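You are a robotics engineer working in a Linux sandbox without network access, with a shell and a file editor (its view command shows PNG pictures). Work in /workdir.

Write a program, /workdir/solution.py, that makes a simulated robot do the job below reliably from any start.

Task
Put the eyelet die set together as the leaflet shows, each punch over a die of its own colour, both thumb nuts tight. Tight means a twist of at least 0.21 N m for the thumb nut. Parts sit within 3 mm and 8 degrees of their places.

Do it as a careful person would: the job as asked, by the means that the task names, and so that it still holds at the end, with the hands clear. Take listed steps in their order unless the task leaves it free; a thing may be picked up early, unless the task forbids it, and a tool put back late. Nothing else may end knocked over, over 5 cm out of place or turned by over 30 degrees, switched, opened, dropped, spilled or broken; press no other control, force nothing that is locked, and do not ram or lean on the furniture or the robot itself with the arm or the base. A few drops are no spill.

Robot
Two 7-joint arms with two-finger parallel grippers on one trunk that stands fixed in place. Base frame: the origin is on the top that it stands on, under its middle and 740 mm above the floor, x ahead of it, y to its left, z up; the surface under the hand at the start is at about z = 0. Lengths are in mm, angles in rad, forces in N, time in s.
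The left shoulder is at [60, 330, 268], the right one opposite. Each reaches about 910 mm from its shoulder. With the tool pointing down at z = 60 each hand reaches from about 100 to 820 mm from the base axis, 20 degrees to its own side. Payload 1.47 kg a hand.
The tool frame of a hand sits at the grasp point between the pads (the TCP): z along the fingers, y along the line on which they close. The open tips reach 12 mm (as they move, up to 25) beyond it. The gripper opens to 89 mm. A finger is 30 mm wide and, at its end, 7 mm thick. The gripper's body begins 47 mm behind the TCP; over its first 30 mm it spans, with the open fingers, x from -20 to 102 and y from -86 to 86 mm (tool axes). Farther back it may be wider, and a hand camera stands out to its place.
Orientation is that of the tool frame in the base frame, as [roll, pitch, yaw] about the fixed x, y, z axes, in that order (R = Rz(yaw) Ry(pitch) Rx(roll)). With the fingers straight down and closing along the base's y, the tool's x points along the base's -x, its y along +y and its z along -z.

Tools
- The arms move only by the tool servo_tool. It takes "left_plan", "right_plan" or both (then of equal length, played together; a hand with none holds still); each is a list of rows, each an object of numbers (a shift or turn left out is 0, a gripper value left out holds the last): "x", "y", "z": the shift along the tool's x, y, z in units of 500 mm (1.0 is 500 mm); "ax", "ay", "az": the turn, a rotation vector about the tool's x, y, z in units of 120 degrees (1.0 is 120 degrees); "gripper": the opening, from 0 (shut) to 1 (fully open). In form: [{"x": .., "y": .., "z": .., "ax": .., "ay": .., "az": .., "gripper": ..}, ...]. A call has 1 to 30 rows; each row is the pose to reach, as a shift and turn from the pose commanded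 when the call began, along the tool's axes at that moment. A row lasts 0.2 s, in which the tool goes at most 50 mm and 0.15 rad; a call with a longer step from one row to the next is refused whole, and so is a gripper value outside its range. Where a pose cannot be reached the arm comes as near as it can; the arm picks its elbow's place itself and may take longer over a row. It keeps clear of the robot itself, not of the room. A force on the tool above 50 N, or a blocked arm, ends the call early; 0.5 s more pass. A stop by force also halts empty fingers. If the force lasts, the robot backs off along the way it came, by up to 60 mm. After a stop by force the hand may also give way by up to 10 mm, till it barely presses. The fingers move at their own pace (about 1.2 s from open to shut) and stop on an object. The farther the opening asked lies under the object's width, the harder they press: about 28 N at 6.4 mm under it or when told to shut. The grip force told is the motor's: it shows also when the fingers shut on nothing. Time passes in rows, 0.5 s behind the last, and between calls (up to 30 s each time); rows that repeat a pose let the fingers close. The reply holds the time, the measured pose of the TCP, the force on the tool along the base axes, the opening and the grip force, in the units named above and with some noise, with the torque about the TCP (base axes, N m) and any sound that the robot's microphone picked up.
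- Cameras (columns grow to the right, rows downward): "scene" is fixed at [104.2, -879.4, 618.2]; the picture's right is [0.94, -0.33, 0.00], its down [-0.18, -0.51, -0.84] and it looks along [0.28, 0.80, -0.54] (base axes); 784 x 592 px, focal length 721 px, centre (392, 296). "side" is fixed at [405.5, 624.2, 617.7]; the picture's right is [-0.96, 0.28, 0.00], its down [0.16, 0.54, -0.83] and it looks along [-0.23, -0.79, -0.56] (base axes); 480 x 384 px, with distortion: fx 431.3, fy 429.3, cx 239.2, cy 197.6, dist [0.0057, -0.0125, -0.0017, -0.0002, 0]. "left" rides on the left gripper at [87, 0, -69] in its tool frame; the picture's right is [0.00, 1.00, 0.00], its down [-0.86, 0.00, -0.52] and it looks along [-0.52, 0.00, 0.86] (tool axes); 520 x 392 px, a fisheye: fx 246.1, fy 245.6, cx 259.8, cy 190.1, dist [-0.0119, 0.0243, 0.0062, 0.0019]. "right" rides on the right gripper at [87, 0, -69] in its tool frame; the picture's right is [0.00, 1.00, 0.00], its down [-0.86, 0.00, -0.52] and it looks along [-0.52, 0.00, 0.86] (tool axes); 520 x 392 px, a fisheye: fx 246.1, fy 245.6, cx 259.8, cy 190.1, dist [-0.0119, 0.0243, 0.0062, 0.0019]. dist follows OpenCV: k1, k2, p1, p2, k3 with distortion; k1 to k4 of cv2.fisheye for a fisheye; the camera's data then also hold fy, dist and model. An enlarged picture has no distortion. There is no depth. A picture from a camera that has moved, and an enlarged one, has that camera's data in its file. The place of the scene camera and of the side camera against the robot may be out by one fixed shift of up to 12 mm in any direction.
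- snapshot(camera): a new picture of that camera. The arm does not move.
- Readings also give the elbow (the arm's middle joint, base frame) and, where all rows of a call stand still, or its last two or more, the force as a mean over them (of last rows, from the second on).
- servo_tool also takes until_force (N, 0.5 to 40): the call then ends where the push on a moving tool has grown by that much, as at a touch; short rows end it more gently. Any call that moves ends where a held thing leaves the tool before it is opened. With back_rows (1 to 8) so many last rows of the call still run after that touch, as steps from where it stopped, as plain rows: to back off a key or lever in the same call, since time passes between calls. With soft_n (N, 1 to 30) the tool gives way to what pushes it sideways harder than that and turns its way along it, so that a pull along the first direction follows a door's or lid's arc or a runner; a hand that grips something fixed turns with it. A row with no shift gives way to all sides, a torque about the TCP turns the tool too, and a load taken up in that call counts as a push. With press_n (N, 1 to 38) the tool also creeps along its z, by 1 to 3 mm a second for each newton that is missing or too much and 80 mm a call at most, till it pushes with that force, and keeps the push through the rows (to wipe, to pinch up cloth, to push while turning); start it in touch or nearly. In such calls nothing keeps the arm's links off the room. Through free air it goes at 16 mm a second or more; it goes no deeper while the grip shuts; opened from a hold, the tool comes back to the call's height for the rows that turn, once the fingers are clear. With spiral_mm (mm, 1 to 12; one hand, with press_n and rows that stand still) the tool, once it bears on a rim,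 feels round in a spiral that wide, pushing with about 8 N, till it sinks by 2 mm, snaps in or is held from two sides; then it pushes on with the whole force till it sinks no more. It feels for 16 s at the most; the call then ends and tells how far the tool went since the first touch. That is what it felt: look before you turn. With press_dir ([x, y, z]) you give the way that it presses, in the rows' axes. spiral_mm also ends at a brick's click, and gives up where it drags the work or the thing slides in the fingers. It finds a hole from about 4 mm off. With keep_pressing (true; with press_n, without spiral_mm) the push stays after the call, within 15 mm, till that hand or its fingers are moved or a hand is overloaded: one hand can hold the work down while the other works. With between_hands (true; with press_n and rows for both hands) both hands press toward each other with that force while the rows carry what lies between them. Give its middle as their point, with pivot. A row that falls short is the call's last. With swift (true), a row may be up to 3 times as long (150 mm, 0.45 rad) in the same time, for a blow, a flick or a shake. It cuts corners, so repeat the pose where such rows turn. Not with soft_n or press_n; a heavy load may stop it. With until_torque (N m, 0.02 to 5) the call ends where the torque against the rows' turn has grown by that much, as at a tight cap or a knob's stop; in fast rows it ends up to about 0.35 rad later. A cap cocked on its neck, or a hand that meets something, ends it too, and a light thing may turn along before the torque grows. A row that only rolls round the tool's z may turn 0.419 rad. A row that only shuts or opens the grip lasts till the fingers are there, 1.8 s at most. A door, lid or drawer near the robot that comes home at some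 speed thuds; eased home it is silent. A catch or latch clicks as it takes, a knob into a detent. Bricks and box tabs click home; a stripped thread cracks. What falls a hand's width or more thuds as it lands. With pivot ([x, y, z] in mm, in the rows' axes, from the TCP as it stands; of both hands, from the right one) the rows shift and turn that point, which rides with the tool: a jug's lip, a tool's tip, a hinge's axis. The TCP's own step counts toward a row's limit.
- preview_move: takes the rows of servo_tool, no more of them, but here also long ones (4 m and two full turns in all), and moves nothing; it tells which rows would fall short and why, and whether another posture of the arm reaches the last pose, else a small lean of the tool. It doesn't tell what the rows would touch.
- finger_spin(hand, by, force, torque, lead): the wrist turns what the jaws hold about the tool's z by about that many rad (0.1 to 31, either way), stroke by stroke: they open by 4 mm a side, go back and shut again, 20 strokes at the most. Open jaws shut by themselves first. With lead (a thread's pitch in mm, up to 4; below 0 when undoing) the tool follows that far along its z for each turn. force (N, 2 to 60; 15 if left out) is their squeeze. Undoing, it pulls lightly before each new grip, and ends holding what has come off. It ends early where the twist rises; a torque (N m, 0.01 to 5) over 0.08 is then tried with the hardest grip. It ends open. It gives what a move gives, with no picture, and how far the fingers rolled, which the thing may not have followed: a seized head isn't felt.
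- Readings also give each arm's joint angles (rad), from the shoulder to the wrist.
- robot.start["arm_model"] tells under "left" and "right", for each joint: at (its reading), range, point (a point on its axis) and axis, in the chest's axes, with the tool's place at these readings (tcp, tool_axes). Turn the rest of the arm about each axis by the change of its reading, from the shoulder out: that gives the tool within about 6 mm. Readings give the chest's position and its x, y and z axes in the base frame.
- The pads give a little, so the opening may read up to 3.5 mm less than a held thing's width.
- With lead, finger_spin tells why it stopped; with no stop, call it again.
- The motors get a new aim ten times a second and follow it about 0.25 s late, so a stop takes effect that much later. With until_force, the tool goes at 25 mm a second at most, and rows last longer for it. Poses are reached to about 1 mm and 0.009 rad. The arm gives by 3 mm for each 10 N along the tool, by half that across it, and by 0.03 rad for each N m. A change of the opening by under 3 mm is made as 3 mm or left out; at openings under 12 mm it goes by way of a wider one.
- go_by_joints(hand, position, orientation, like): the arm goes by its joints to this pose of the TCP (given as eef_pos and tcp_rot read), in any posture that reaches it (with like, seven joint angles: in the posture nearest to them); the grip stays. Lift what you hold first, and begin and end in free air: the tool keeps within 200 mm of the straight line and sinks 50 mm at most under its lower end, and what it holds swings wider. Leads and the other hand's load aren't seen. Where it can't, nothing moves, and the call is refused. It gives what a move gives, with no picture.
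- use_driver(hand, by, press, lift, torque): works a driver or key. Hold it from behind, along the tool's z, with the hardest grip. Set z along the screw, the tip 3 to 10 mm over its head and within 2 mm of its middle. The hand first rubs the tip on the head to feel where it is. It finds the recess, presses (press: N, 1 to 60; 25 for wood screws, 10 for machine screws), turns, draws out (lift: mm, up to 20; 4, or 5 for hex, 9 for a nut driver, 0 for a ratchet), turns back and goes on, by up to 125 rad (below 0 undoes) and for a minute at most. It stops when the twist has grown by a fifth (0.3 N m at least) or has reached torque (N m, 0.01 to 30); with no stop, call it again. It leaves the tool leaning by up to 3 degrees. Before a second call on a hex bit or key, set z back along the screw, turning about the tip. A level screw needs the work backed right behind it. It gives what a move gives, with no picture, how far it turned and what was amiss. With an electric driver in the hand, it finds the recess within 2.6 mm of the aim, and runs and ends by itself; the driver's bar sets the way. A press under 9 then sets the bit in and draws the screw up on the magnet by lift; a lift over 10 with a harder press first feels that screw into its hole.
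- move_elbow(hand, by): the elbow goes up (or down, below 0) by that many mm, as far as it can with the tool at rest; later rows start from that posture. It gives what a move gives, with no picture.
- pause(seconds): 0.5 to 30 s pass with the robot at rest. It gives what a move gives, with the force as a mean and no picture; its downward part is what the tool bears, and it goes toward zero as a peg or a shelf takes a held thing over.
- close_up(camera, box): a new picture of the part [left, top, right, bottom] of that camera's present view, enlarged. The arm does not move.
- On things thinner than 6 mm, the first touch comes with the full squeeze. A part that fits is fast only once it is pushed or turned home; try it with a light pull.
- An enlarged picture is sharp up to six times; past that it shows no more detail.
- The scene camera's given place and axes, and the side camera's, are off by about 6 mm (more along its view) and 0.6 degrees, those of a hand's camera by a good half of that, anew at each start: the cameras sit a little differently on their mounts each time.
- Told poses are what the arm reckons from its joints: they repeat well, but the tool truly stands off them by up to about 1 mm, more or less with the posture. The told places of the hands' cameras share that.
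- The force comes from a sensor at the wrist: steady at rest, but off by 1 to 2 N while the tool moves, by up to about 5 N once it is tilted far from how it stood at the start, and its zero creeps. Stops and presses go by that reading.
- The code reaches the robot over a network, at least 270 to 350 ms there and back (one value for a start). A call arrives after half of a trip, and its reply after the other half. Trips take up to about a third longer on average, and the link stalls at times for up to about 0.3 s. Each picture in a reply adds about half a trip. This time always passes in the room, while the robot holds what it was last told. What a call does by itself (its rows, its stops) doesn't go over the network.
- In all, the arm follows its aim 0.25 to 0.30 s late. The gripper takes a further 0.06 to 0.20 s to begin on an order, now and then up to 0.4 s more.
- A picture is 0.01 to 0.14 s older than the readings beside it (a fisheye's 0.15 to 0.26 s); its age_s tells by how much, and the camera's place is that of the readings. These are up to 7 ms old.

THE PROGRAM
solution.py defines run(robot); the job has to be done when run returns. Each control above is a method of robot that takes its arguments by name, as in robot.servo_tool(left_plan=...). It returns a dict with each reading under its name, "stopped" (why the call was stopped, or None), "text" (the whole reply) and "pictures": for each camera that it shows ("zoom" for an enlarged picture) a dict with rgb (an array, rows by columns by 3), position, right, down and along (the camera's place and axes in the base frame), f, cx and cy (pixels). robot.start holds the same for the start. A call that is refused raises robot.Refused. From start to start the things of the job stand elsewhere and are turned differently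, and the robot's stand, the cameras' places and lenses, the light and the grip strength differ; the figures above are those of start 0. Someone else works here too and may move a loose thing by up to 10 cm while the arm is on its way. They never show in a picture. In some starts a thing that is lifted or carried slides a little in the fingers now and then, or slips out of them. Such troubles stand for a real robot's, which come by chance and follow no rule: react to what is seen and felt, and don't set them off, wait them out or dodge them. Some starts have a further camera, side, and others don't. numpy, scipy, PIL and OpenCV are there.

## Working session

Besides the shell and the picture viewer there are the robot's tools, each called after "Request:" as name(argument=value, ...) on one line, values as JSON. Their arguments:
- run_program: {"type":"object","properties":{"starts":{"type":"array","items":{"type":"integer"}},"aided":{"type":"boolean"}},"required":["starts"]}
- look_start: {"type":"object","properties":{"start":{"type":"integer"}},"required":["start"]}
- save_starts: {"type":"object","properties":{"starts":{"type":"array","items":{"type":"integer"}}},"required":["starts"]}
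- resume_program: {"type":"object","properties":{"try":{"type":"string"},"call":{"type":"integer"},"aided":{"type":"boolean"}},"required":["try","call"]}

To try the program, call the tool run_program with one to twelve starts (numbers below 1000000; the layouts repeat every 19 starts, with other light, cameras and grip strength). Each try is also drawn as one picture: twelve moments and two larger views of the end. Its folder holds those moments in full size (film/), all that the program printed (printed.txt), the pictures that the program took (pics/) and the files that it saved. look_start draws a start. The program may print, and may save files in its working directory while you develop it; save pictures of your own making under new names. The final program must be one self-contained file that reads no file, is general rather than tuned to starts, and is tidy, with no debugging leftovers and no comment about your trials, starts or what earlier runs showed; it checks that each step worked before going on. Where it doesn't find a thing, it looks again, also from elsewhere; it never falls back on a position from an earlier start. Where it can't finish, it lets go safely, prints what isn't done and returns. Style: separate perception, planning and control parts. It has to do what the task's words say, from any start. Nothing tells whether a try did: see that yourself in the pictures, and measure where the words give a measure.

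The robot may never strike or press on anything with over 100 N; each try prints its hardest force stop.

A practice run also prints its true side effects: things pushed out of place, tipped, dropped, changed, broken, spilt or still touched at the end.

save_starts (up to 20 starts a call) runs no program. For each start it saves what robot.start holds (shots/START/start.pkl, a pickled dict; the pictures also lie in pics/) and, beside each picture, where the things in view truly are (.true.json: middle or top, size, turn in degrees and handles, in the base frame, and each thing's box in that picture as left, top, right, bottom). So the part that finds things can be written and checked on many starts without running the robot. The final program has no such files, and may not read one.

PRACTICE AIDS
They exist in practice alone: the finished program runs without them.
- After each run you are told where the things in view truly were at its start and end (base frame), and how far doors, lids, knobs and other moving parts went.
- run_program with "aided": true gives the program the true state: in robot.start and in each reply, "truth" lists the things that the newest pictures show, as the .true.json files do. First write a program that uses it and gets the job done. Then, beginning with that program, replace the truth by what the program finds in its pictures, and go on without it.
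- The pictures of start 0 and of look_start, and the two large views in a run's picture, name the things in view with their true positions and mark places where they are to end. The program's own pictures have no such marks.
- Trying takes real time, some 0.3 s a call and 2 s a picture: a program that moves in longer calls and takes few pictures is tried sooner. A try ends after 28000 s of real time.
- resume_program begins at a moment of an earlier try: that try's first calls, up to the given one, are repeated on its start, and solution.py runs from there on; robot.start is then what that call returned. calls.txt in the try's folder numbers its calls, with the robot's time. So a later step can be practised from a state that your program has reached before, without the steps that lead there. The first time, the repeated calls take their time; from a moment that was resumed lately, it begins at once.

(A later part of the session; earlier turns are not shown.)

```bash
cd /workdir && cat src/20_shapes.py && cat dev/inject.py dev/main_dev.py
```

```text
# ======================================================================================
# Models
# ======================================================================================

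def rim(radius, z, x=0.0, y=0.0):
    """A level circle as rows of a point and the short piece of edge that it stands for."""
    count = int(np.clip(4 * radius, 12, 48))
    spokes = radius * direction(np.pi / 2, circle_angles(count))
    return np.hstack([spokes + [x, y, z], np.cross(Z, spokes) * 2 * np.pi / count])


def line(start, end, spacing):
    start, end = np.asarray(start, float), np.asarray(end, float)
    count = max(2, int(norm(end - start) / spacing))
    piece = (end - start) / count
    return np.hstack([start + np.outer(np.arange(count) + 0.5, piece), np.tile(piece, (count, 1))])


def top_edges(solid, spacing=4.0):
    corners = apply(solid.frame, solid.half * [[-1, -1, 1], [1, -1, 1], [1, 1, 1], [-1, 1, 1]])
    return np.vstack([line(a, b, spacing) for a, b in zip(corners, np.roll(corners, 1, 0))])


def lower_edges(solid, eye, spacing=4.0):
    """The lower edges of those sides of a box that are turned to the eye."""
    corners = apply(solid.frame, solid.half * [[-1, -1, -1], [1, -1, -1], [1, 1, -1], [-1, 1, -1]])
    return [line(a, b, spacing) for a, b in zip(corners, np.roll(corners, 1, 0))
            if unit(np.cross(Z, b - a)) @ (eye - a) > 0.15 * abs(eye[2] - a[2])]


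def hidden(solids, eye, points, margin):
    result = np.zeros(len(points), bool)
    for solid in solids:
        result |= solid.hides(eye, points, margin)
    return result


@dataclass(eq=False)
class Shape:
    """A kind of thing: the solids that fill it, its edges, and points that show its colour.

    Mantles are upright cones (x, y, radius, z, radius, z) and slabs are boxes; which of their
    edges show depends on the view.  Holes are (x, y, radius, z of the floor).  Round parts have a profile of (radius, z) corners.
    A part is gripped across its grip width, somewhere within the heights of its grip span.
    """

    name: str
    colour: str
    solids: list
    edges: np.ndarray
    core: np.ndarray
    mantles: list = field(default_factory=list)
    slabs: list = field(default_factory=list)
    holes: list = field(default_factory=list)
    profile: np.ndarray = None
    grip_width: float = 0.0
    grip_span: tuple = (0.0, 0.0)

    def hull(self):
        return np.vstack([solid.corners() for solid in self.solids])

    def skin(self):
        """Points all over a part."""
        if not self.is_round:
            spans = zip(self.hull.min(0), self.hull.max(0), (17, 3, 2))
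            return grid(*(np.linspace(*span) for span in spans))
        rings = np.vstack([np.linspace(a, b, int(abs(b[1] - a[1]) / 7) + 2)
                           for a, b in zip(self.profile, self.profile[1:])])
        return np.vstack([radius * direction(np.pi / 2, circle_angles(2 * int(radius / 2 + 2)))
                          + z * Z for radius, z in np.unique(rings, axis=0)])

    def height(self):
        return self.hull[:, 2].max()

    @property
    def middle(self):
        return Z * self.height / 2

    def reach(self):
        return norm(self.hull - self.middle).max()

    @property
    def is_round(self):
        return self.profile is not None

    @property
    def has_equal_ends(self):
        return self.is_round and len(self.profile) == 2

    def outline(self, eye):
        """The edges that an eye at this place in the shape's frame can see."""
        edges = [self.edges] + [edge for slab in self.slabs for edge in lower_edges(slab, eye)]
        for x, y, low_radius, low, high_radius, high in self.mantles:
            away = eye[:2] - [x, y]
            radius = low_radius + (high_radius - low_radius) * (eye[2] - low) / (high - low)
            if abs(radius) < norm(away):
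                spread = np.arccos(radius / norm(away)) * np.array([-1, 1])
                for side in direction(np.pi / 2, np.arctan2(away[1], away[0]) + spread):
                    edges.append(line([x, y, low] + low_radius * side,
                                      [x, y, high] + high_radius * side,
                                      1.5 if self.is_round else 5.0))
        edges = np.vstack(edges)
        return edges[~hidden(self.solids, eye, edges[:, :3], -0.45)]


@dataclass(eq=False)
class Thing:
    """A shape at a pose, with the share of its edges and of its colour that pictures showed.

    The evidence sums up, in mm of edge, what spoke for it less what spoke against it.
    """

    shape: Shape
    pose: np.ndarray
    match: float = 0.0
    tint: float = 0.0
    evidence: float = 0.0

    @property
    def kind(self):
        return FENCE if self.shape is TOPPLED_FENCE else self.shape

    @property
    def centre(self):
        return apply(self.pose, self.shape.middle)

    @property
    def solids(self):
        return [solid.moved(self.pose) for solid in self.shape.solids]


def solids_of(things):
    return [solid for thing in things for solid in thing.solids]


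def turned(name, colour, profile, rims, grip_span, bore=0.0):
    """A round part from the (radius, z) corners of its outside and its visible (radius, z) rims."""
    profile = np.array(profile, float)
    sides = [(a, b) for a, b in zip(profile, profile[1:]) if b[1] > a[1]]
    solids = [cylinder((a[0] + b[0]) / 2, (a[1], b[1])) for a, b in sides]
    edges = np.vstack([rim(*circle) for circle in rims])
    core = np.vstack([rim((min(a[0], b[0]) + (bore or 0.2 * a[0])) / 2, z)[::3, :3] for a, b in sides
                      if b[1] - a[1] > 8 for z in np.arange(a[1] + 3, b[1] - 1, 5)])
    mantles = [(0, 0, *a, *b) for a, b in sides if b[1] - a[1] > 3]
    return Shape(name, colour, solids, edges, core, mantles, profile=profile,
                 grip_width=2 * profile[:, 0].max(), grip_span=grip_span)


def sleeve(name, colour, radius, bore, height):
    return turned(name, colour, [(radius, 0), (radius, height)],
                  grid([radius, bore], [0, height]), (0, height), bore)


def plate(name, colour, length, width, height, holes):
    """A flat part with (x, y, radius) holes."""
    body = box((-length / 2, length / 2), (-width / 2, width / 2), (0, height))
    core = grid(np.linspace(-0.45, 0.45, 14) * length, np.array([-0.3, 0.0, 0.3]) * width, [height])
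    for x, y, radius in holes:
        core = core[norm(core[:, :2] - [x, y]) > radius + 2]
    edges = np.vstack([top_edges(body)] + [rim(radius, height, x, y) for x, y, radius in holes])
    return Shape(name, colour, [body], edges, core, slabs=[body], grip_width=width,
                 grip_span=(0, height))


def board(name, length, width, rails, holes=()):
    """A wooden board with rails given by their spans, and (x, y, radius, z) holes in the rails."""
    solids = [box((-length / 2, length / 2), (-width / 2, width / 2), (0, 9), floor=True)]
    solids += [box(*spans, floor=True) for spans in rails]
    edges = [top_edges(solid) for solid in solids] + [rim(r, z, x, y) for x, y, r, z in holes]
    core = grid(np.linspace(-0.46, 0.46, 7) * length, np.linspace(-0.46, 0.46, 7) * width, [9])
    return Shape(name, "wood", solids, np.vstack(edges), core,
                 holes=[(*hole[:3], 9) for hole in holes])


HOLES, POSTS, ROW = (-39, -13, 13, 39), (-75, 75), -2.5
PINS, PIN_ROW = (-34, 34), 32.5


def die_shoe():
    shoe = plate("die shoe", "slate", 200, 95, 20, [(x, ROW, 6.3) for x in HOLES])
    for x in POSTS:
        shoe.solids += [cylinder(8, (20, 103), x, ROW), cylinder(4, (103, 120.5), x, ROW)]
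        shoe.mantles += [(x, ROW, 8, 30, 8, 101), (x, ROW, 4, 106, 4, 119)]
        shoe.edges = np.vstack([shoe.edges, rim(3.2, 120.5, x, ROW)])
    for x in PINS:
        shoe.solids.append(cylinder(3, (20, 31), x, PIN_ROW))
        shoe.edges = np.vstack([shoe.edges, rim(2.6, 31, x, PIN_ROW)])
    return shoe


def heel_board():
    """The board with the heels, where the things of the job next door begin."""
    rails = [((x - 16, x + 16), (-80, 80), (9, 20)) for x in (-46, 46)]
    shape = board("heel board", 178, 178, rails)
    for x, y in grid([-46, 46], [-46, 46]):
        shape.solids.append(box((x - 28, x + 28), (y - 32, y + 32), (18, 28)))
        shape.edges = np.vstack([shape.edges, rim(2.8, 26, x, y - 14), rim(2.8, 26, x, y + 14)])
        shape.core = shape.core[np.abs(shape.core[:, :2] - [x, y]).max(1) > 29]
    return shape


def leaflet(width=425.0, length=312.0):
    """A leaflet on its stand, leaning back along x from its lower edge."""
    face = turn(Y, -np.pi / 3)
    sheet = box((0, length), (-width / 2, width / 2), (-3, 1.5)).moved(face)
    stand = box((8, 200), (-width / 2, width / 2), (0, 3))
    core = grid([6], np.linspace(-0.48, 0.48, 16) * width, [1])
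    return Shape("leaflet", "paper", [sheet, stand], top_edges(sheet, 8.0), apply(face, core))


DIE_BODY, DIE_RIMS = [(5.9, 0), (5.9, 10), (10, 10), (10, 22)], [(5.4, 0), (10, 10), (9.7, 22)]
SHANK_RADIUS = 4.95
PUNCH_HEAD, PUNCH_RIMS = [(SHANK_RADIUS, 32), (9, 32), (9, 44)], [(9, 32), (8.7, 44)]
EYELET_DIE = turned("eyelet die", "silver", DIE_BODY + [(3.5, 22), (2, 26)],
                    DIE_RIMS + [(3.5, 22), (1.9, 26)], (10, 22))
HOOK_DIE = turned("hook die", "gold", DIE_BODY + [(7.5, 22), (7.5, 24)],
                  DIE_RIMS + [(7.5, 24), (5, 24)], (10, 22))
EYELET_PUNCH = turned("eyelet punch", "silver", [(1, 0), (SHANK_RADIUS, 7)] + PUNCH_HEAD,
                      PUNCH_RIMS, (32, 44))
HOOK_PUNCH = turned("hook punch", "gold", [(3.5, 0), (SHANK_RADIUS, 1.8)] + PUNCH_HEAD,
                    PUNCH_RIMS + [(4, 0.5)], (32, 44))
SPRING = sleeve("spring", "red", 13.5, 8.6, 44)
COLLAR = sleeve("collar", "white", 13, 8.4, 10)
NUT = sleeve("thumb nut", "black", 14.75, 4.3, 15)
FENCE = plate("edge fence", "green", 110, 14, 16, [(x, 0, 3.5) for x in PINS])
TOPPLED_FENCE = plate("toppled fence", "green", 110, 16, 14, [])
STRIKER = plate("striker plate", "black", 190, 42, 8, [(x, 0, 8.7) for x in POSTS])
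HOLDER = plate("punch holder", "blue", 190, 42, 14,
               [(x, 0, 8.3) for x in POSTS] + [(x, 0, 5.2) for x in HOLES[:3]])
SHOE, HEEL_BOARD, LEAFLET = die_shoe(), heel_board(), leaflet()
RACK = board("plate rack", 208, 188, [((x - 6, x + 6), (-88, 88), (9, 21)) for x in (-45, 45)])
TOOL_BOARD = board("tool board", 208, 188,
                   [((-96, -66), (-88, 88), (9, 19)), ((-43, -13), (-88, 88), (9, 33))],
                   [(x, y, radius, z) for x, radius, z in ((-81, 6.3, 19), (-28, 5.3, 33))
                    for y in (-66, -22, 22, 66)])
PUNCHES, PLATES = (EYELET_PUNCH, HOOK_PUNCH), (HOLDER, STRIKER, FENCE)
ROUND_PARTS = (EYELET_DIE, HOOK_DIE, *PUNCHES, SPRING, COLLAR, NUT)


@dataclass(frozen=True)
class Seat:
    """Where a part belongs, in the shoe's frame.

    Its foot meets the hole or the post at the entry height, and is past all rims at the guided
    height.  It may be let go from any of the drops above its place, the first being the best.
    """

    shape: Shape
    place: tuple
    entry: float
    guided: float
    drops: tuple

    @property
    def pose(self):
        return shift(*self.place)

    @property
    def depth(self):
        return self.entry - self.place[2]


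def row_of_seats(shapes, xs, y, z, *details):
    return tuple(Seat(shape, (x, y, z), *details) for shape, x in zip(shapes, xs))


STEPS = (
    row_of_seats([EYELET_DIE] * 2 + [HOOK_DIE] * 2, HOLES, ROW, 10, 20, 17, (0.3, 2, 4, 5.5)),
    row_of_seats([FENCE], [0], PIN_ROW, 20, 31, 27.5, (0.3, 3)),
    row_of_seats([SPRING] * 2, POSTS, ROW, 20, 120.5, 95, (0.5, 8, 16, 26, 40)),
    row_of_seats([HOLDER], [0], ROW, 64, 120.5, 96, (0.3, 3)),
    row_of_seats([EYELET_PUNCH] * 2 + [HOOK_PUNCH] * 2, HOLES, ROW, 46, 78, 69,
                 (0.5, 4, 8, 13, 18, 22)),
    row_of_seats([STRIKER], [0], ROW, 90, 120.5, 99, (0.3, 3)),
    row_of_seats([COLLAR] * 2, POSTS, ROW, 98, 120.5, 100.5, (0.3, 3, 6)),
    row_of_seats([NUT] * 2, POSTS, ROW, 114.5, 120.5, 117.8, (-2,)),
)
SEATS = tuple(itertools.chain(*STEPS))
NUT_SEATS, COLLAR_TOP, THREAD_LEAD = STEPS[-1], 108.0, 1.25 / (2 * np.pi)


@functools.lru_cache(maxsize=None)
def assembled(seats):
    """The shoe with parts in these seats, as one shape; nuts may be anywhere on their studs."""
    shape = replace(SHOE, solids=list(SHOE.solids), mantles=list(SHOE.mantles),
                    slabs=list(SHOE.slabs))
    for seat in seats:
        part, (x, y, z) = seat.shape, seat.place
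        if part is NUT:
            shape.solids.append(cylinder(NUT.grip_width / 2, (COLLAR_TOP, z + NUT.height), x, y))
            continue
        shape.solids += Thing(part, seat.pose).solids
        shape.edges = np.vstack([shape.edges, part.edges + [x, y, z, 0, 0, 0]])
        shape.mantles += [tuple(np.add(mantle, [x, y, 0, z, 0, z])) for mantle in part.mantles]
        shape.slabs += [slab.moved(seat.pose) for slab in part.slabs]
    shape.core = shape.core[~hidden(shape.solids[1:], 5000 * Z, shape.core, 2.0)]
    return shape
# ---- development only: practise the recovery from fallen plates ----
STEPS = (STEPS[1], STEPS[2], STEPS[3], row_of_seats([STRIKER], [0], ROW, 78, 120.5, 97, (0.3, 3)))
_Job.fasten = lambda job: None
_Job.ATTEMPTS = 16
EXTRA_TRACES.append('find_large')
LEFT = {FENCE: 4, HOLDER: 3, STRIKER: 3}
FALL = dict(at=None)
_send, _pick = Arm.send, Worker.pick
def pick3(w, part, transfer):
    FALL['at'] = None
    if LEFT.get(part.shape) and transfer.rest is None:
        rng = np.random.default_rng(int(R.t * 10) + R.n)
        FALL['at'] = rng.uniform(70, 160 + norm((part.centre - w.bench.shoe[:3, 3])[:2]) + 60 * (part.shape is not FENCE))
    return _pick(w, part, transfer)
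def send3(arm, rows, gap=None, **options):
    if FALL['at'] is not None and arm.grip and arm.grip.shape in LEFT and gap is None and not options:
        xyz = 500 * np.array([[0, 0, 0]] + [[row.get(k, 0) for k in 'xyz'] for row in rows])
        gone = np.cumsum(norm(np.diff(xyz, axis=0)))
        if gone[-1] > FALL['at']:
            k = max(0, int(np.argmax(gone > FALL['at'])) - 2); FALL['at'] = None; LEFT[arm.grip.shape] -= 1
            rows = rows[:k + 4]; rows[k]['gripper'] = 0.9
            _send(arm, rows + [rows[-1]] * 2)
            raise Setback(f'practice fall, it left the tool at {arm.pose[:3, 3]}')
        FALL['at'] -= gone[-1]
    return _send(arm, rows, gap, **options)
Arm.send, Worker.pick = send3, pick3
class Rec:
    def __init__(s, robot, start, calls):
        s._r, s.start, s.Refused, s.log, s.t, s.n, s.truth, s.npic = robot, start, robot.Refused, [], start.get('t', 0), calls, {}, 0
        s.lines, s.trace, s.points = [], [], []
        s.note(robot.start)
    def note(s, r):
        s.newest = r.get('truth') or []
    def __getattr__(s, name):
        f = getattr(s._r, name)
        def call(**kw):
            s.n += 1
            try: r = f(**kw)
            except s.Refused as e:
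                s.log.append((s.n, name, kw, ('refused', str(e)))); say('REFUSED', name, str(e)[:300]); raise
            c = dict(r); c['pictures'] = {k: {a: b for a, b in v.items() if a != 'rgb'} for k, v in (r.get('pictures') or {}).items()}
            s.log.append((s.n, name, kw, c)); s.t = r.get('t', s.t); s.last = r
            if name == 'close_up': s.npic += 1; s.note(r)
            elif r.get('stopped') or 'sound' in r.get('text', ''):
                side = 'left' if 'left_plan' in kw or kw.get('hand') == 'left' else 'right'
                say('   stop:', str(r.get('stopped'))[:90], np.array(r[side + '_eef_pos']), 'F', r[side + '_ft_force'], 'M', r[side + '_moment'], 'gap', r[side + '_finger_gap'], [l for l in r['text'].splitlines() if 'sound' in l])
            return r
        return call
    def save(s):
        st = dict(s.start); st['pictures'] = {k: {a: b for a, b in v.items() if a != 'rgb'} for k, v in (st.get('pictures') or {}).items()}
        pickle.dump(dict(start=st, log=s.log, trace=s.trace, points=s.points), open('rec.pkl', 'wb'))
        open('log.txt', 'w').write('\n'.join(s.lines) + '\n')
def say(*a): R.lines.append(f"[{R.t:.0f} #{R.n} p{R.npic}] " + ' '.join(str(x) for x in a))
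def tag(t): return 'None' if t is None else f"{t.shape.name}{np.round(t.centre, 1)} tilt{np.degrees(np.arccos(np.clip(t.pose[2, 2], -1, 1))):.1f} m{t.match:.2f} t{t.tint:.2f} e{t.evidence:.0f}" + vs_truth(t)
_NAMES = {'spring': 'die spring', 'collar': 'nylon collar', 'toppled fence': 'edge fence'}
def vs_truth(t):
    c = [x for x in R.newest if x['name'] == _NAMES.get(t.shape.name, t.shape.name)]
    if not c: return ''
    centre = apply(t.pose, [0, 0, 60.25]) if t.shape.name == 'die shoe' else t.centre
    x = min(c, key=lambda x: norm(centre - x['centre']))
    return f" | d{centre - x['centre']} tilt{x.get('tilt')}" + ('' if t.shape.is_round else f" dyaw{(np.degrees(np.arctan2(t.pose[1, 0], t.pose[0, 0])) - x['yaw'] + 180) % 360 - 180:.2f}")
def traced(owner, name, show=None, keep=True, before=None):
    f = owner[name] if isinstance(owner, dict) else getattr(owner, name)
    def g(*a, **k):
        if before: say(before(*a, **k))
        args, n, t0 = enc((a, k)) if keep else None, R.n, time.process_time()
        r = f(*a, **k)
        if keep: R.trace.append((name, n, args, enc(r)))
        if show: say(f'  {name}', show(r, *a, **k), f'({time.process_time() - t0:.0f}s)' * (time.process_time() - t0 > 1.5))
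        return r
    owner.__setitem__(name, g) if isinstance(owner, dict) else setattr(owner, name, g)
def move_text(m):
    if m is None: return 'NONE'
    g = m.grip; lean = np.degrees(np.arctan2(-g.held[0, 2], -g.held[2, 2]))
    return f"c{m.cost:.0f} lean{lean:.0f} held{g.held[:3, 3]} w{g.width} g{g.cost:.0f} p{m.pick.cost:.0f} way{len(m.pick.way)} gap+{m.pick.gap - g.width:.0f}" + ('' if m.rest is None else f' REST{m.rest[:3, 3]} tilt{np.degrees(np.arccos(np.clip(m.rest[2, 2], -1, 1))):.0f}')
def hand_text(r, part, view, *a):
    rel = lambda t: apply(inverse(view.tool), t.centre)
    return tag(r) + f' moved{rel(r) - rel(part)} rot{np.degrees(norm(np.cross(r.pose[:3, 2], part.pose[:3, 2]))):.1f}'
def instrument():
    G = globals(); view = Arm.view
    def view2(self, *a, **k):
        v = view(self, *a, **k); v.index, v.side = R.npic - 1, self.side; return v
    Arm.view = view2
    traced(Bench, 'find_die_set', lambda r, b, *a: tag(b.die_set) if r else r)
    traced(Bench, 'take_stock', lambda r, b, *a: f'{len(b.leaflets)} leaflets {[x.shape.name for x in b.boards]} ' + ' '.join(f'{p.shape.name}:{p.evidence:.0f}' for p in b.parts))
    traced(Bench, 'inspect', lambda r, *a: tag(r))
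    traced(Bench, 'update')
    traced(G, 'calibrate', lambda r, *a: tag(r))
    traced(G, 'fit_die_set', lambda r, d, *a: tag(r) + f' moved{r.pose[:3, 3] - d.pose[:3, 3]}')
    traced(G, 'fit_in_hand', hand_text)
    traced(G, 'fit_at_seat', lambda r, d, seat, *a: tag(r) + f' at{(inverse(d.pose @ seat.pose) @ r.pose)[:3, 3]}')
    traced(G, 'plan_move', lambda r, arm, *a: arm.side + ' ' + move_text(r))
    traced(G, 'plan_stroke', None, False)
    for name in EXTRA_TRACES:
        if name in G: traced(G, name, lambda r, *a, **k: tag(r) if isinstance(r, Thing) else str(r)[:200])
    traced(Job, 'fill', keep=False, before=lambda j, seat: f'FILL {seat.shape.name} {seat.place[0]}')
    traced(Worker, 'tighten', keep=False, before=lambda j, seat: f'TIGHTEN {seat.place[0]}')
    traced(Job, 'survey', keep=False, before=lambda j: 'SURVEY')
    traced(Worker, 'look_around', keep=False, before=lambda w, p: f'look_around {p}')
    traced(Worker, 'insert', lambda r, w, seat, place, drop: f'drop {drop} at{(inverse(place) @ w.arm.pose @ w.arm.grip.held)[:3, 3]} F{w.arm.force}', keep=False)
    traced(Worker, 'run_nut', keep=False, before=lambda j, seat, c: f'RUN DOWN {seat.place[0]}')
    traced(Worker, 'feel_height', lambda r, w, *a: f'{r:.2f}', keep=False)
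    traced(Arm, 'screw', lambda r, arm, angle, step, **k: f'{angle:.2f} {r} j7 {arm.joints[6]:.2f} Mz {arm.moment[2]} gap{arm.gap}', keep=False)
    traced(G, 'plan_drag', lambda r, *a: r and (r[0][:3, 3], r[1]))
    traced(Arm, 'swing', lambda r, *a: r, keep=False)
    elbow = Arm.raise_elbow
    def elbow2(arm):
        n, q, p = R.n, arm.joints, arm.pose; elbow(arm)
        if R.n > n: say('  elbow', q, '->', arm.joints, 'tool moved', arm.pose[:3, 3] - p[:3, 3], getattr(R, 'last', {}).get('text', '')[:60])
    Arm.raise_elbow = elbow2
    recover = Worker.recover
    def recover2(w):
        R.points.append((R.n, R.t, enc(dict(bench=w.bench, arms=w.arms, side=w.arm.side, way_back=w.way_back, disturbed=w.disturbed, unchecked=w.unchecked, surveys=JOB.surveys, tight=list(JOB.tight)))))
        R.save(); return recover(w)
    Worker.recover = recover2
EXTRA_TRACES = []
_print = print
SAID = []
def print(*a):
    say('PRINT', *a); _print(f'[{R.t:.0f} #{R.n}]', *a); SAID.append((len(JOB.bench.filled), str(a)))
    if 'Trying' in str(a) and 'left the tool' not in str(a) and not LEAVING and (SAID.count(SAID[-1]) >= (2 if 'cannot be reached' in str(a) else 3) or len(SAID) >= MAX_SETBACKS): raise KeyboardInterrupt
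LEAVING = False
_Job = Job
def run(robot):
    global R, JOB, T0
    T0 = time.time()
    state = RESUME and pickle.loads(zlib.decompress(base64.b64decode(RESUME)))
    start = dict(robot.start)
    if state:
        start = {**state['start'], **{k: v for k, v in start.items() if k != 'pictures'}}
        for side in ('left', 'right'): start['pictures'][side]['rgb'] = np.zeros((392, 520, 3), np.uint8)
    R = Rec(robot, start, state['n'] if state else 0); instrument()
    JOB = job = Job(R)
    if state:
        s = dec(state['state'], R); w = job.worker
        w.bench = job.bench = s['bench']; w.way_back, w.disturbed, job.surveys, job.tight = s['way_back'], s['disturbed'], s['surveys'], set(s['tight'])
        w.unchecked = s.get('unchecked')
        for arm, old in zip(w.arms, s['arms']):
            arm.grip, arm.troubles, arm.camera = old.grip, old.troubles, old.camera
            if arm.side == s['side']: w.arm = arm
        survey = job.survey
        def skip(): job.survey = survey; return True
        if job.bench.shoe is not None: job.survey = skip
    if STOP_AFTER is not None: globals()['STEPS_ALL'] = STEPS
    fill = job.fill
    def fill2(seat):
        if STOP_AFTER is not None and len(job.bench.filled) >= STOP_AFTER or R.t > TIME_LIMIT: raise KeyboardInterrupt
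        return fill(seat)
    job.fill = fill2
    try:
        job.work()
    except KeyboardInterrupt: print('dev stop')
    except Exception: say(traceback.format_exc()); _print(traceback.format_exc()[-350:])
    globals()['LEAVING'] = True
    try:
        job.worker.disturbed.clear(); job.persist(job.leave)
        _print('filled', len(job.bench.filled), 'tight', len(job.tight), 't', R.t, 'calls', R.n, 'cpu', round(time.process_time()), 'real', round(time.time() - T0))
    except Exception: say(traceback.format_exc()); _print(traceback.format_exc()[-350:])
    R.save()
```

```bash
cd /workdir && cat src/34_bench.py src/32_search.py
```

```text
def credit(part):
    """The evidence for a part, less if it matches as poorly as chance likenesses do."""
    return part.evidence * ramp(part.match, *((0.3, 0.6) if part.shape.is_round else (0.2, 0.4)))


def is_convincing(part):
    return credit(part) > 25


def in_sight(part, views, occluders):
    """Whether any of the views has a fair share of the part in it."""
    points = apply(part.pose, part.shape.core)
    return any(np.mean(view.shows(view.pixels(points)) & ~hidden(occluders, view.eye, points, 0.0))
               > 0.3 for view in views)


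def coarse_clues(views):
    return [Clues(view, 3, screens=TRUNK) for view in views]


class Bench:
    """What is known of the things on the bench, and of how far the die set has got."""

    AREA = ((-10, 640), (-660, 480))

    def __init__(self):
        self.leaflets, self.boards, self.parts = [], [], []
        self.shoe, self.filled = None, ()

    @property
    def die_set(self):
        return Thing(assembled(self.filled), self.shoe)

    @property
    def standing(self):
        """All that is larger than a round part."""
        plates = [part for part in self.parts if not part.shape.is_round]
        return self.leaflets + self.boards + [self.die_set] * (self.shoe is not None) + plates

    @property
    def border(self):
        """The y at which the things of the job next door begin."""
        heels = [board.centre[1] + 95 for board in self.boards if board.shape is HEEL_BOARD]
        return min(heels, default=self.AREA[1][1])

    def ranked(self, shape):
        return sorted((part for part in self.parts if part.kind is shape), key=credit)[::-1]

    def loose(self, shape):
        """The parts of a kind that are really there; beyond those missing, only the plainest."""
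        missing = (sum(seat.shape is shape for seat in SEATS)
                   - sum(seat.shape is shape for seat in self.filled))
        return [part for rank, part in enumerate(self.ranked(shape))
                if rank < missing and is_convincing(part) or credit(part) > 100]

    def obstacles(self, without=None):
        """All that the arm has to keep clear of."""
        things = self.standing + [part for shape in ROUND_PARTS for part in self.loose(shape)]
        solids = solids_of(thing for thing in things
                           if thing is not without and thing.shape is not LEAFLET)
        solids += [solid.grown([3, 10, 3]) for solid in solids_of(self.leaflets)] or [BACKDROP]
        next_door = box((150, 900), (self.border, 1200), (0, 100))
        return [TABLE, WALL, *TRUNK, *SHOULDERS, next_door] + solids

    def candidates(self, seat):
        """The likeliest parts for the seat; any that have ended up on the shoe come first."""
        parts = self.loose(seat.shape)
        on_shoe = [part for part in parts
                   if self.die_set.solids[0].distance(part.centre * [1, 1, 0]) < 1]
        return on_shoe or parts or self.ranked(seat.shape)[:1]

    def take(self, part):
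        """Strike a part that is now in the hand off the list, and mere likenesses of it too."""
        others = [other for other in self.loose(part.kind) if other is not part]
        self.parts = [other for other in self.parts if other.kind is not part.kind] + others

    def forget(self, part):
        self.parts = [other for other in self.parts if other is not part]

    def forget_near(self, point):
        self.parts = [part for part in self.parts if norm((part.centre - point)[:2]) > 10]

    def note_filled(self, seat):
        self.filled += (seat,)
        self.forget_near(Thing(seat.shape, self.shoe @ seat.pose).centre)

    def find_die_set(self, views, area):
        """Look for the die set in the area; returns whether it is there."""
        found = find_large(assembled(self.filled), coarse_clues(views), area, [])
        if found:
            self.shoe = found.pose
        return found is not None

    def take_stock(self, views):
        """Find everything anew in a survey of the whole bench."""
        self.list_large_things(coarse_clues(views))
        self.update_round_parts(views, self.AREA, 1.0)

    def list_large_things(self, all_clues):
        self.leaflets, self.boards, self.parts = find_leaflets(all_clues), [], []
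        for shape in (TOOL_BOARD, HEEL_BOARD, *self.missing_plates(), RACK):
            self.add_large(shape, all_clues, self.AREA)

    def missing_plates(self):
        known = [part.kind for part in self.parts] + [seat.shape for seat in self.filled]
        return [shape for shape in PLATES if shape not in known]

    def add_large(self, shape, all_clues, area):
        found = find_large(shape, all_clues, area, self.standing)
        if found:
            (self.parts if shape in PLATES else self.boards).append(found)

    def update(self, views, point, half_width, tolerance):
        """Find anew what lies around the point."""
        area = square_around(point, half_width)
        for thing in self.standing:
            if thing.shape is not LEAFLET and near_solids(thing.solids, point, half_width):
                self.follow(thing, views)
        for shape in self.missing_plates():
            self.add_large(shape, coarse_clues(views), area)
        self.update_round_parts(views, area, tolerance)

    def follow(self, thing, views):
        """Correct the pose of a large thing, even if it has been moved."""
        others = [other for other in self.standing if other.shape is not thing.shape]
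        freedom = LOOSE_PLATE if thing.kind in PLATES else FLAT
        fit = refine(thing, views, freedom / 2, solids_of(others), COARSE_TO_FINE[1:-1])
        is_gone = fit.match < 0.3 and fit.evidence < -60
        if is_gone or thing.kind in PLATES and fit.match < 0.5:
            found = find_large(thing.kind, coarse_clues(views), square_around(thing.centre, 130),
                               others)
            fit = found if is_gone else likeliest([fit, found or fit])
        if fit is None:
            self.forget(thing)
        elif fit.match > 0.3 and thing.shape is assembled(self.filled):
            self.shoe = fit.pose
        elif fit.match > 0.3:
            vars(thing).update(vars(fit))

    def update_round_parts(self, views, area, tolerance):
        """Replace the round parts listed in the area, but for those that the views do not show."""
        area = area[0], (area[1][0], min(area[1][1], max(self.border, area[1][0] + 10)))
        before = [part for part in self.parts
                  if part.shape.is_round and lies_within(part.centre, area)]
        seated = [Thing(seat.shape, self.shoe @ seat.pose) for seat in self.filled
                  if seat.shape.is_round]
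        found = find_round_parts(views, area, self.standing, solids_of(seated), before, tolerance)
        found = [part for part in found if lies_within(part.centre, area)
                 or any(norm(part.centre - old.centre) < 15 for old in before)]
        occluders = TRUNK + solids_of(self.standing)
        unseen = [part for part in filter(is_convincing, before)
                  if not in_sight(part, views, occluders)]
        self.parts = [part for part in self.parts if part not in before]
        for batch in (found, unseen):
            others = solids_of(part for part in self.parts if part.shape.is_round)
            self.parts += [part for part in batch if not sinks_into(part, others)]

    def inspect(self, part, views):
        """The part as close views of it show it, or None if it is not there."""
        expected = part.centre
        self.update(views, expected, 50, 0.5)
        rivals = [other for other in self.parts
                  if other.kind is part.kind and norm(other.centre - expected) < 30]
        self.parts = [other for other in self.parts if other not in rivals or is_convincing(other)]
        found = min(filter(is_convincing, rivals), default=None,
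                    key=lambda other: norm(other.centre - expected))
        if found and not found.shape.is_round:
            others = solids_of(other for other in self.standing if other is not found)
            fit = slide_and_flip(found, views, LOOSE_PLATE, others, (-9, 0, 9))
            roll = np.arctan2(fit.pose[2, 1], fit.pose[2, 2])
            found.shape, found.pose = fit.shape, fit.pose @ turn(X, -roll * (abs(roll) < 0.06))
        return found


def calibrate(camera, die_set, views):
    """Find how the camera sits on its mount from varied views of the die set; returns its fit."""
    camera.mount[:] = np.eye(4)
    reaches = np.repeat(COARSE_TO_FINE, [1, 2, 2, 1, 1, 1, 1, 2])
    return refine(die_set, views, 1.25 * FLAT, TRUNK, reaches, mount=camera.mount)


def fit_die_set(die_set, views, occluders):
    """The die set as it appears from where the hand is, with the arm's own small errors."""
    guesses = [die_set.pose @ shift(x, y) for x, y in ((0, 0), (5, 5), (5, -5), (-5, 5), (-5, -5))]
    return likeliest([refine(Thing(die_set.shape, guess), views, NEARLY_FLAT, TRUNK + occluders,
                             COARSE_TO_FINE) for guess in guesses])


def fit_in_hand(part, view, occluders, just_gripped):
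    """The part between the pads, which keep it from moving in any way but along them.

    When just gripped it is still at its known height; later on it can only have slid up or down.
    """
    tool = view.tool
    in_plane = unit(Z - tool[:3, 1] * tool[2, 1])
    pivot = frame_along(in_plane, np.cross(tool[:3, 1], in_plane), part.centre)
    across, upward = (2.5, 0.5) if just_gripped else (0.6, 1.5)
    freedom = [across, 0.4, upward, 0.015, 0.12, 0.015]
    xs, angles = ((0, -4, 4), (0, -0.2, 0.2)) if part.shape.is_round else (range(-18, 19, 6), [0])
    slides = [(x, 0) for x in xs] if just_gripped else [(0, z) for z in (0, -4, -8, 4)]
    fits = []
    for (x, z), angle in itertools.product(slides, angles):
        guess = pivot @ shift(x, 0, z) @ turn(Y, angle) @ inverse(pivot) @ part.pose
        fit = refine(Thing(part.shape, guess), [view], freedom, occluders,
                     (2, 1.5, 1, 0.7, 0.5, 0.35, 0.3), pivot)
        fits.append(replace(fit, evidence=fit.evidence - 4 * bool(x or z or angle)))
    return best_fit(fits)


def off_seat(part, seat, shoe):
    """About how many mm the part is from lying in the seat."""
    error, middle = inverse(shoe @ seat.pose) @ part.pose, part.shape.middle
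    return norm(apply(error, middle) - middle) + 10 * norm(error[:2, 2])


def fit_at_seat(die_set, seat, views):
    """The part in its seat, or on its way down to it."""
    place = die_set.pose @ seat.pose
    heights = np.arange(0, min(seat.depth, 60) + 1, 3.0)
    freedom = [0.6, 0.6, 2, 0.04, 0.04, 0.01]
    return likeliest([refine(Thing(seat.shape, place @ shift(z=height)), views, freedom,
                             die_set.solids, (1.5, 1, 0.7, 0.5)) for height in heights])
class Clues:
    """A view boiled down for searching: one map for each edge direction and one for each colour.

    The maps, in per cent, are above zero where they speak for a thing and below zero where they
    speak against it.  Edges of known things, and all that the screens hide, say nothing.
    """

    SCALE, DIRECTIONS = 1.25, 8

    def __init__(self, view, slack, known=(), screens=()):
        self.view, self.zoom = view, min(1.0, self.SCALE / view.scale)
        size = tuple(np.round(view.size * self.zoom).astype(int))
        dx, dy = gradients(cv2.resize(view.image, size, interpolation=cv2.INTER_AREA), 0.8)
        doubled = dot(dx, dx) - dot(dy, dy) + 2j * dot(dx, dy)
        strength = np.sqrt(np.abs(doubled))
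        noise = np.percentile(strength[::3, ::3], 40)
        crest = strength / np.maximum(cv2.dilate(strength, np.ones((3, 3))), 1e-6)
        sharp = strength - cv2.erode(strength, np.ones((7, 7)))
        explained = self.outlines(known, size)
        coarse = grid(*(np.linspace(0, length - 1, 96) for length in view.size))
        screened = hidden(screens, view.eye, view.on_level(coarse, 5), 3.0).reshape(96, 96).T
        self.open = cv2.resize(screened.astype(np.float32), size) < 0.5
        edges = ramp(sharp, 1.5 * noise + 0.5, 2.5 * noise + 5) * crest ** 3
        edges *= self.open & ~explained
        edges = [np.float32(edges * (0.5 + 0.5 * np.cos(np.angle(doubled) - angle)) ** 5)
                 for angle in circle_angles(self.DIRECTIONS)]
        radius = 8 * view.scale * self.zoom
        density = np.sort([cv2.GaussianBlur(edge, (0, 0), radius) for edge in edges], 0)
        self.roundness = np.float16(np.sqrt(np.maximum(density[:5].mean(0) * radius, 0)))
        maps = [np.maximum(self.widened(edge, slack), 0.25 * explained) - 0.35 for edge in edges]
        tones = view.lens.tones(cv2.resize(view.smooth, size))
        maps += [rule(*tones) - 0.5 for rule in COLOURS.values()]
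        self.maps = np.stack([np.pad(np.int8(100 * image * self.open), 1) for image in maps])

    def outlines(self, things, size):
        mask = np.zeros(size[::-1], np.uint8)
        for thing in things:
            edges = thing.shape.outline(apply(inverse(thing.pose), self.view.eye))
            ends = edges[:, None, :3] + edges[:, None, 3:] * [[-0.5], [0.5]]
            pixels = np.clip(self.view.pixels(apply(thing.pose, ends)) * self.zoom, -5000, 5000)
            cv2.polylines(mask, np.round(pixels).astype(np.int32), False, 1, 3)
        return mask > 0

    @staticmethod
    def widened(edge, slack):
        result = grown = edge
        for step in range(1, slack + 2):
            grown = cv2.dilate(grown, cv2.getStructuringElement(step % 2, (3, 3)))
            result = np.maximum(result, grown * (1 - 0.6 * (step / (slack + 1)) ** 2))
        return result

    def read(self, channels, x, y, z):
        """The maps' values at points that are given in the camera's frame."""
        _, height, width = self.maps.shape
        factor = np.float32(self.view.focal * self.zoom) / np.maximum(z, 1)
        middle = ((self.view.centre + 0.5) * self.zoom + 1).astype(np.float32)
        columns = np.clip(x * factor + middle[0], 0, width - 1).astype(np.int32)
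        rows = np.clip(y * factor + middle[1], 0, height - 1).astype(np.int32)
        return self.maps.ravel()[(channels * height + rows) * width + columns]

    def look_up(self, image, points):
        """An image of the maps' size read at points in the room; nan where they are not seen."""
        pixels = self.view.pixels(points)
        values = sample(np.where(self.open, image, np.nan).astype(np.float32), pixels * self.zoom)
        return np.where(self.view.shows(pixels, 8), values, np.nan)

    def colour(self, name):
        return self.maps[self.DIRECTIONS + list(COLOURS).index(name), 1:-1, 1:-1] / 100 + 0.5


@functools.lru_cache(maxsize=None)
def templates(shape):
    """Evenly spread edges, and the length that each stands for, seen from 0, 5, 10 ... degrees."""
    count, results, weights = 44 if shape.is_round else 90, [], []
    for sight in direction(np.radians(np.arange(0, 181 if shape.is_round else 1, 5.0)), 0.0):
        edges = shape.outline(shape.middle + sight * (350 if shape.is_round else 5000))
        edges = edges[edges[:, 2] < 150]
        places, pieces = np.cross(edges[:, :3], sight), np.cross(edges[:, 3:], sight)
        lengths = np.cumsum(norm(pieces) / crowding(places, pieces))
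        weights.append(lengths[-1] / count)
        results.append(edges[np.searchsorted(lengths, (np.arange(count) + 0.5) * weights[-1])])
    return np.array(results), np.array(weights)


def weigh_poses(shape, turns, origins, all_clues):
    """The evidence for the shape in each of the turns at each of that turn's origins."""
    table, lengths = templates(shape)
    core = shape.core[np.linspace(0, len(shape.core) - 1, 16).astype(int)]
    core_weight = colour_weight(shape) * len(shape.core) / len(core)
    total = np.zeros(origins.shape[:2], np.float32)
    for clues in all_clues:
        view, to_camera = clues.view, inverse(clues.view.camera)
        places = apply(to_camera, origins).astype(np.float32)
        seen = np.flatnonzero(view.shows(view.project(places[0]), -0.6 * shape.reach))
        if not len(seen):
            continue
        places, frames, index = places[:, seen], turns, np.zeros(len(turns), int)
        if shape.is_round:
            sight = unit(view.eye - origins.mean((0, 1)))
            frames = frame_along(turns[:, :3, 2], sight)
            index = np.round(np.degrees(np.arccos(turns[:, :3, 2] @ sight)) / 5).astype(int)
        points, pieces = (rotate(to_camera @ frames, part) for part in np.split(table[index], 2, -1))
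        near = places.mean(1, keepdims=True) + points
        along = view.project(near + pieces) - view.project(near)
        angles = np.arctan2(along[..., 0], -along[..., 1]) / np.pi
        channels = np.round(angles * clues.DIRECTIONS).astype(np.int32) % clues.DIRECTIONS
        colour = clues.DIRECTIONS + list(COLOURS).index(shape.colour)
        channels = np.pad(channels, ((0, 0), (0, len(core))), constant_values=colour)
        points = np.hstack([points, rotate(to_camera @ frames, core)]).astype(np.float32)
        coordinates = (places[:, :, None, axis] + points[:, None, :, axis] for axis in range(3))
        values = clues.read(channels[:, None], *coordinates)
        total[:, seen] += (values[..., :-len(core)].sum(-1) * lengths[index, None]
                           + values[..., -len(core):].sum(-1) * core_weight)
    return total / 100


class Relief:
    """The heights of what a part may rest on, with the edges drawn back a little."""

    CORNER, SIZE = np.float32([-150, -900]), (1050, 1800)

    def __init__(self, things):
        heights = np.zeros(self.SIZE, np.float32)
        for thing in sorted(things, key=lambda thing: thing.centre[2]):
            hulls = [solid.corners() for solid in thing.solids]
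            for corners in sorted(hulls, key=lambda hull: hull[:, 2].max()):
                outline = cv2.convexHull(self.cells(corners)[:, ::-1].copy())
                cv2.fillConvexPoly(heights, outline, float(corners[:, 2].max()))
            for x, y, radius, floor in thing.shape.holes:
                centre = self.cells(apply(thing.pose, [x, y, 0]))[::-1].tolist()
                cv2.circle(heights, centre, round(radius), floor, -1)
        self.heights = cv2.erode(heights, np.ones((5, 5)))

    def cells(self, points):
        cells = (points[..., :2] - self.CORNER + 0.5).astype(np.int32)
        return np.clip(cells, 0, np.array(self.SIZE, np.int32) - 1)

    def under(self, points):
        cells = self.cells(points)
        return self.heights[cells[..., 0], cells[..., 1]]

    def drop(self, shape, turns, spots):
        """The part's origins when, in each turn, it is let down with its middle over each spot."""
        offsets = rotate(turns, shape.skin - shape.middle)[:, None]
        ground = self.under(np.float32(spots[:, None, :2]) + np.float32(offsets[..., :2]))
        heights = (ground - offsets[..., 2]).max(-1)
        middles = np.dstack([np.broadcast_to(spots[:, :2], heights.shape + (2,)), heights])
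        return middles - rotate(turns, shape.middle[None])

    def settle(self, part):
        """The pose that the round part tips into from where it is."""
        axis = part.pose[:3, 2]
        tilts = np.radians(np.arange(181))
        turns = frame_along(direction(tilts, np.arctan2(axis[1], axis[0])), Z)
        origins = self.drop(part.shape, turns, part.centre[None])[:, 0]
        heights = (origins + rotate(turns, part.shape.middle[None])[:, 0])[:, 2]
        lowest = heights == ndimage.minimum_filter1d(heights, 9)
        rests = np.flatnonzero(lowest | (np.sin(tilts) < 1e-6))
        best = rests[np.argmin(np.abs(tilts[rests] - np.arccos(np.clip(axis[2], -1, 1))))]
        return shift(*origins[best]) @ turns[best]


@functools.lru_cache(maxsize=None)
def all_turns(shape):
    """Every way a round part may point, more finely for the long ones."""
    step = np.radians(15 if shape.height > 40 else 20)
    last = 90 if shape.has_equal_ends else 180
    tilts = [tilt for tilt in (0, 20, 40, 60, 78, 90, 102, 120, 150, 180) if tilt <= last]
    axes = [direction(tilt, circle_angles(max(1, round(2 * np.pi * np.sin(tilt) / step))))
            for tilt in np.radians(tilts)]
    return frame_along(np.vstack(axes), Z)


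def best_poses(scores, turns, origins, count, alike, apart):
    """The best scores and poses, each unlike the better ones in its turn or apart from them."""
    scores, poses = scores.copy(), []
    for _ in range(count):
        which, where = np.unravel_index(scores.argmax(), scores.shape)
        poses.append((scores.max(), shift(*origins[which, where]) @ turns[which]))
        near = norm(origins - origins[which, where]) < apart
        scores[near & alike(turns, turns[which])[:, None]] = -np.inf
    return poses
```

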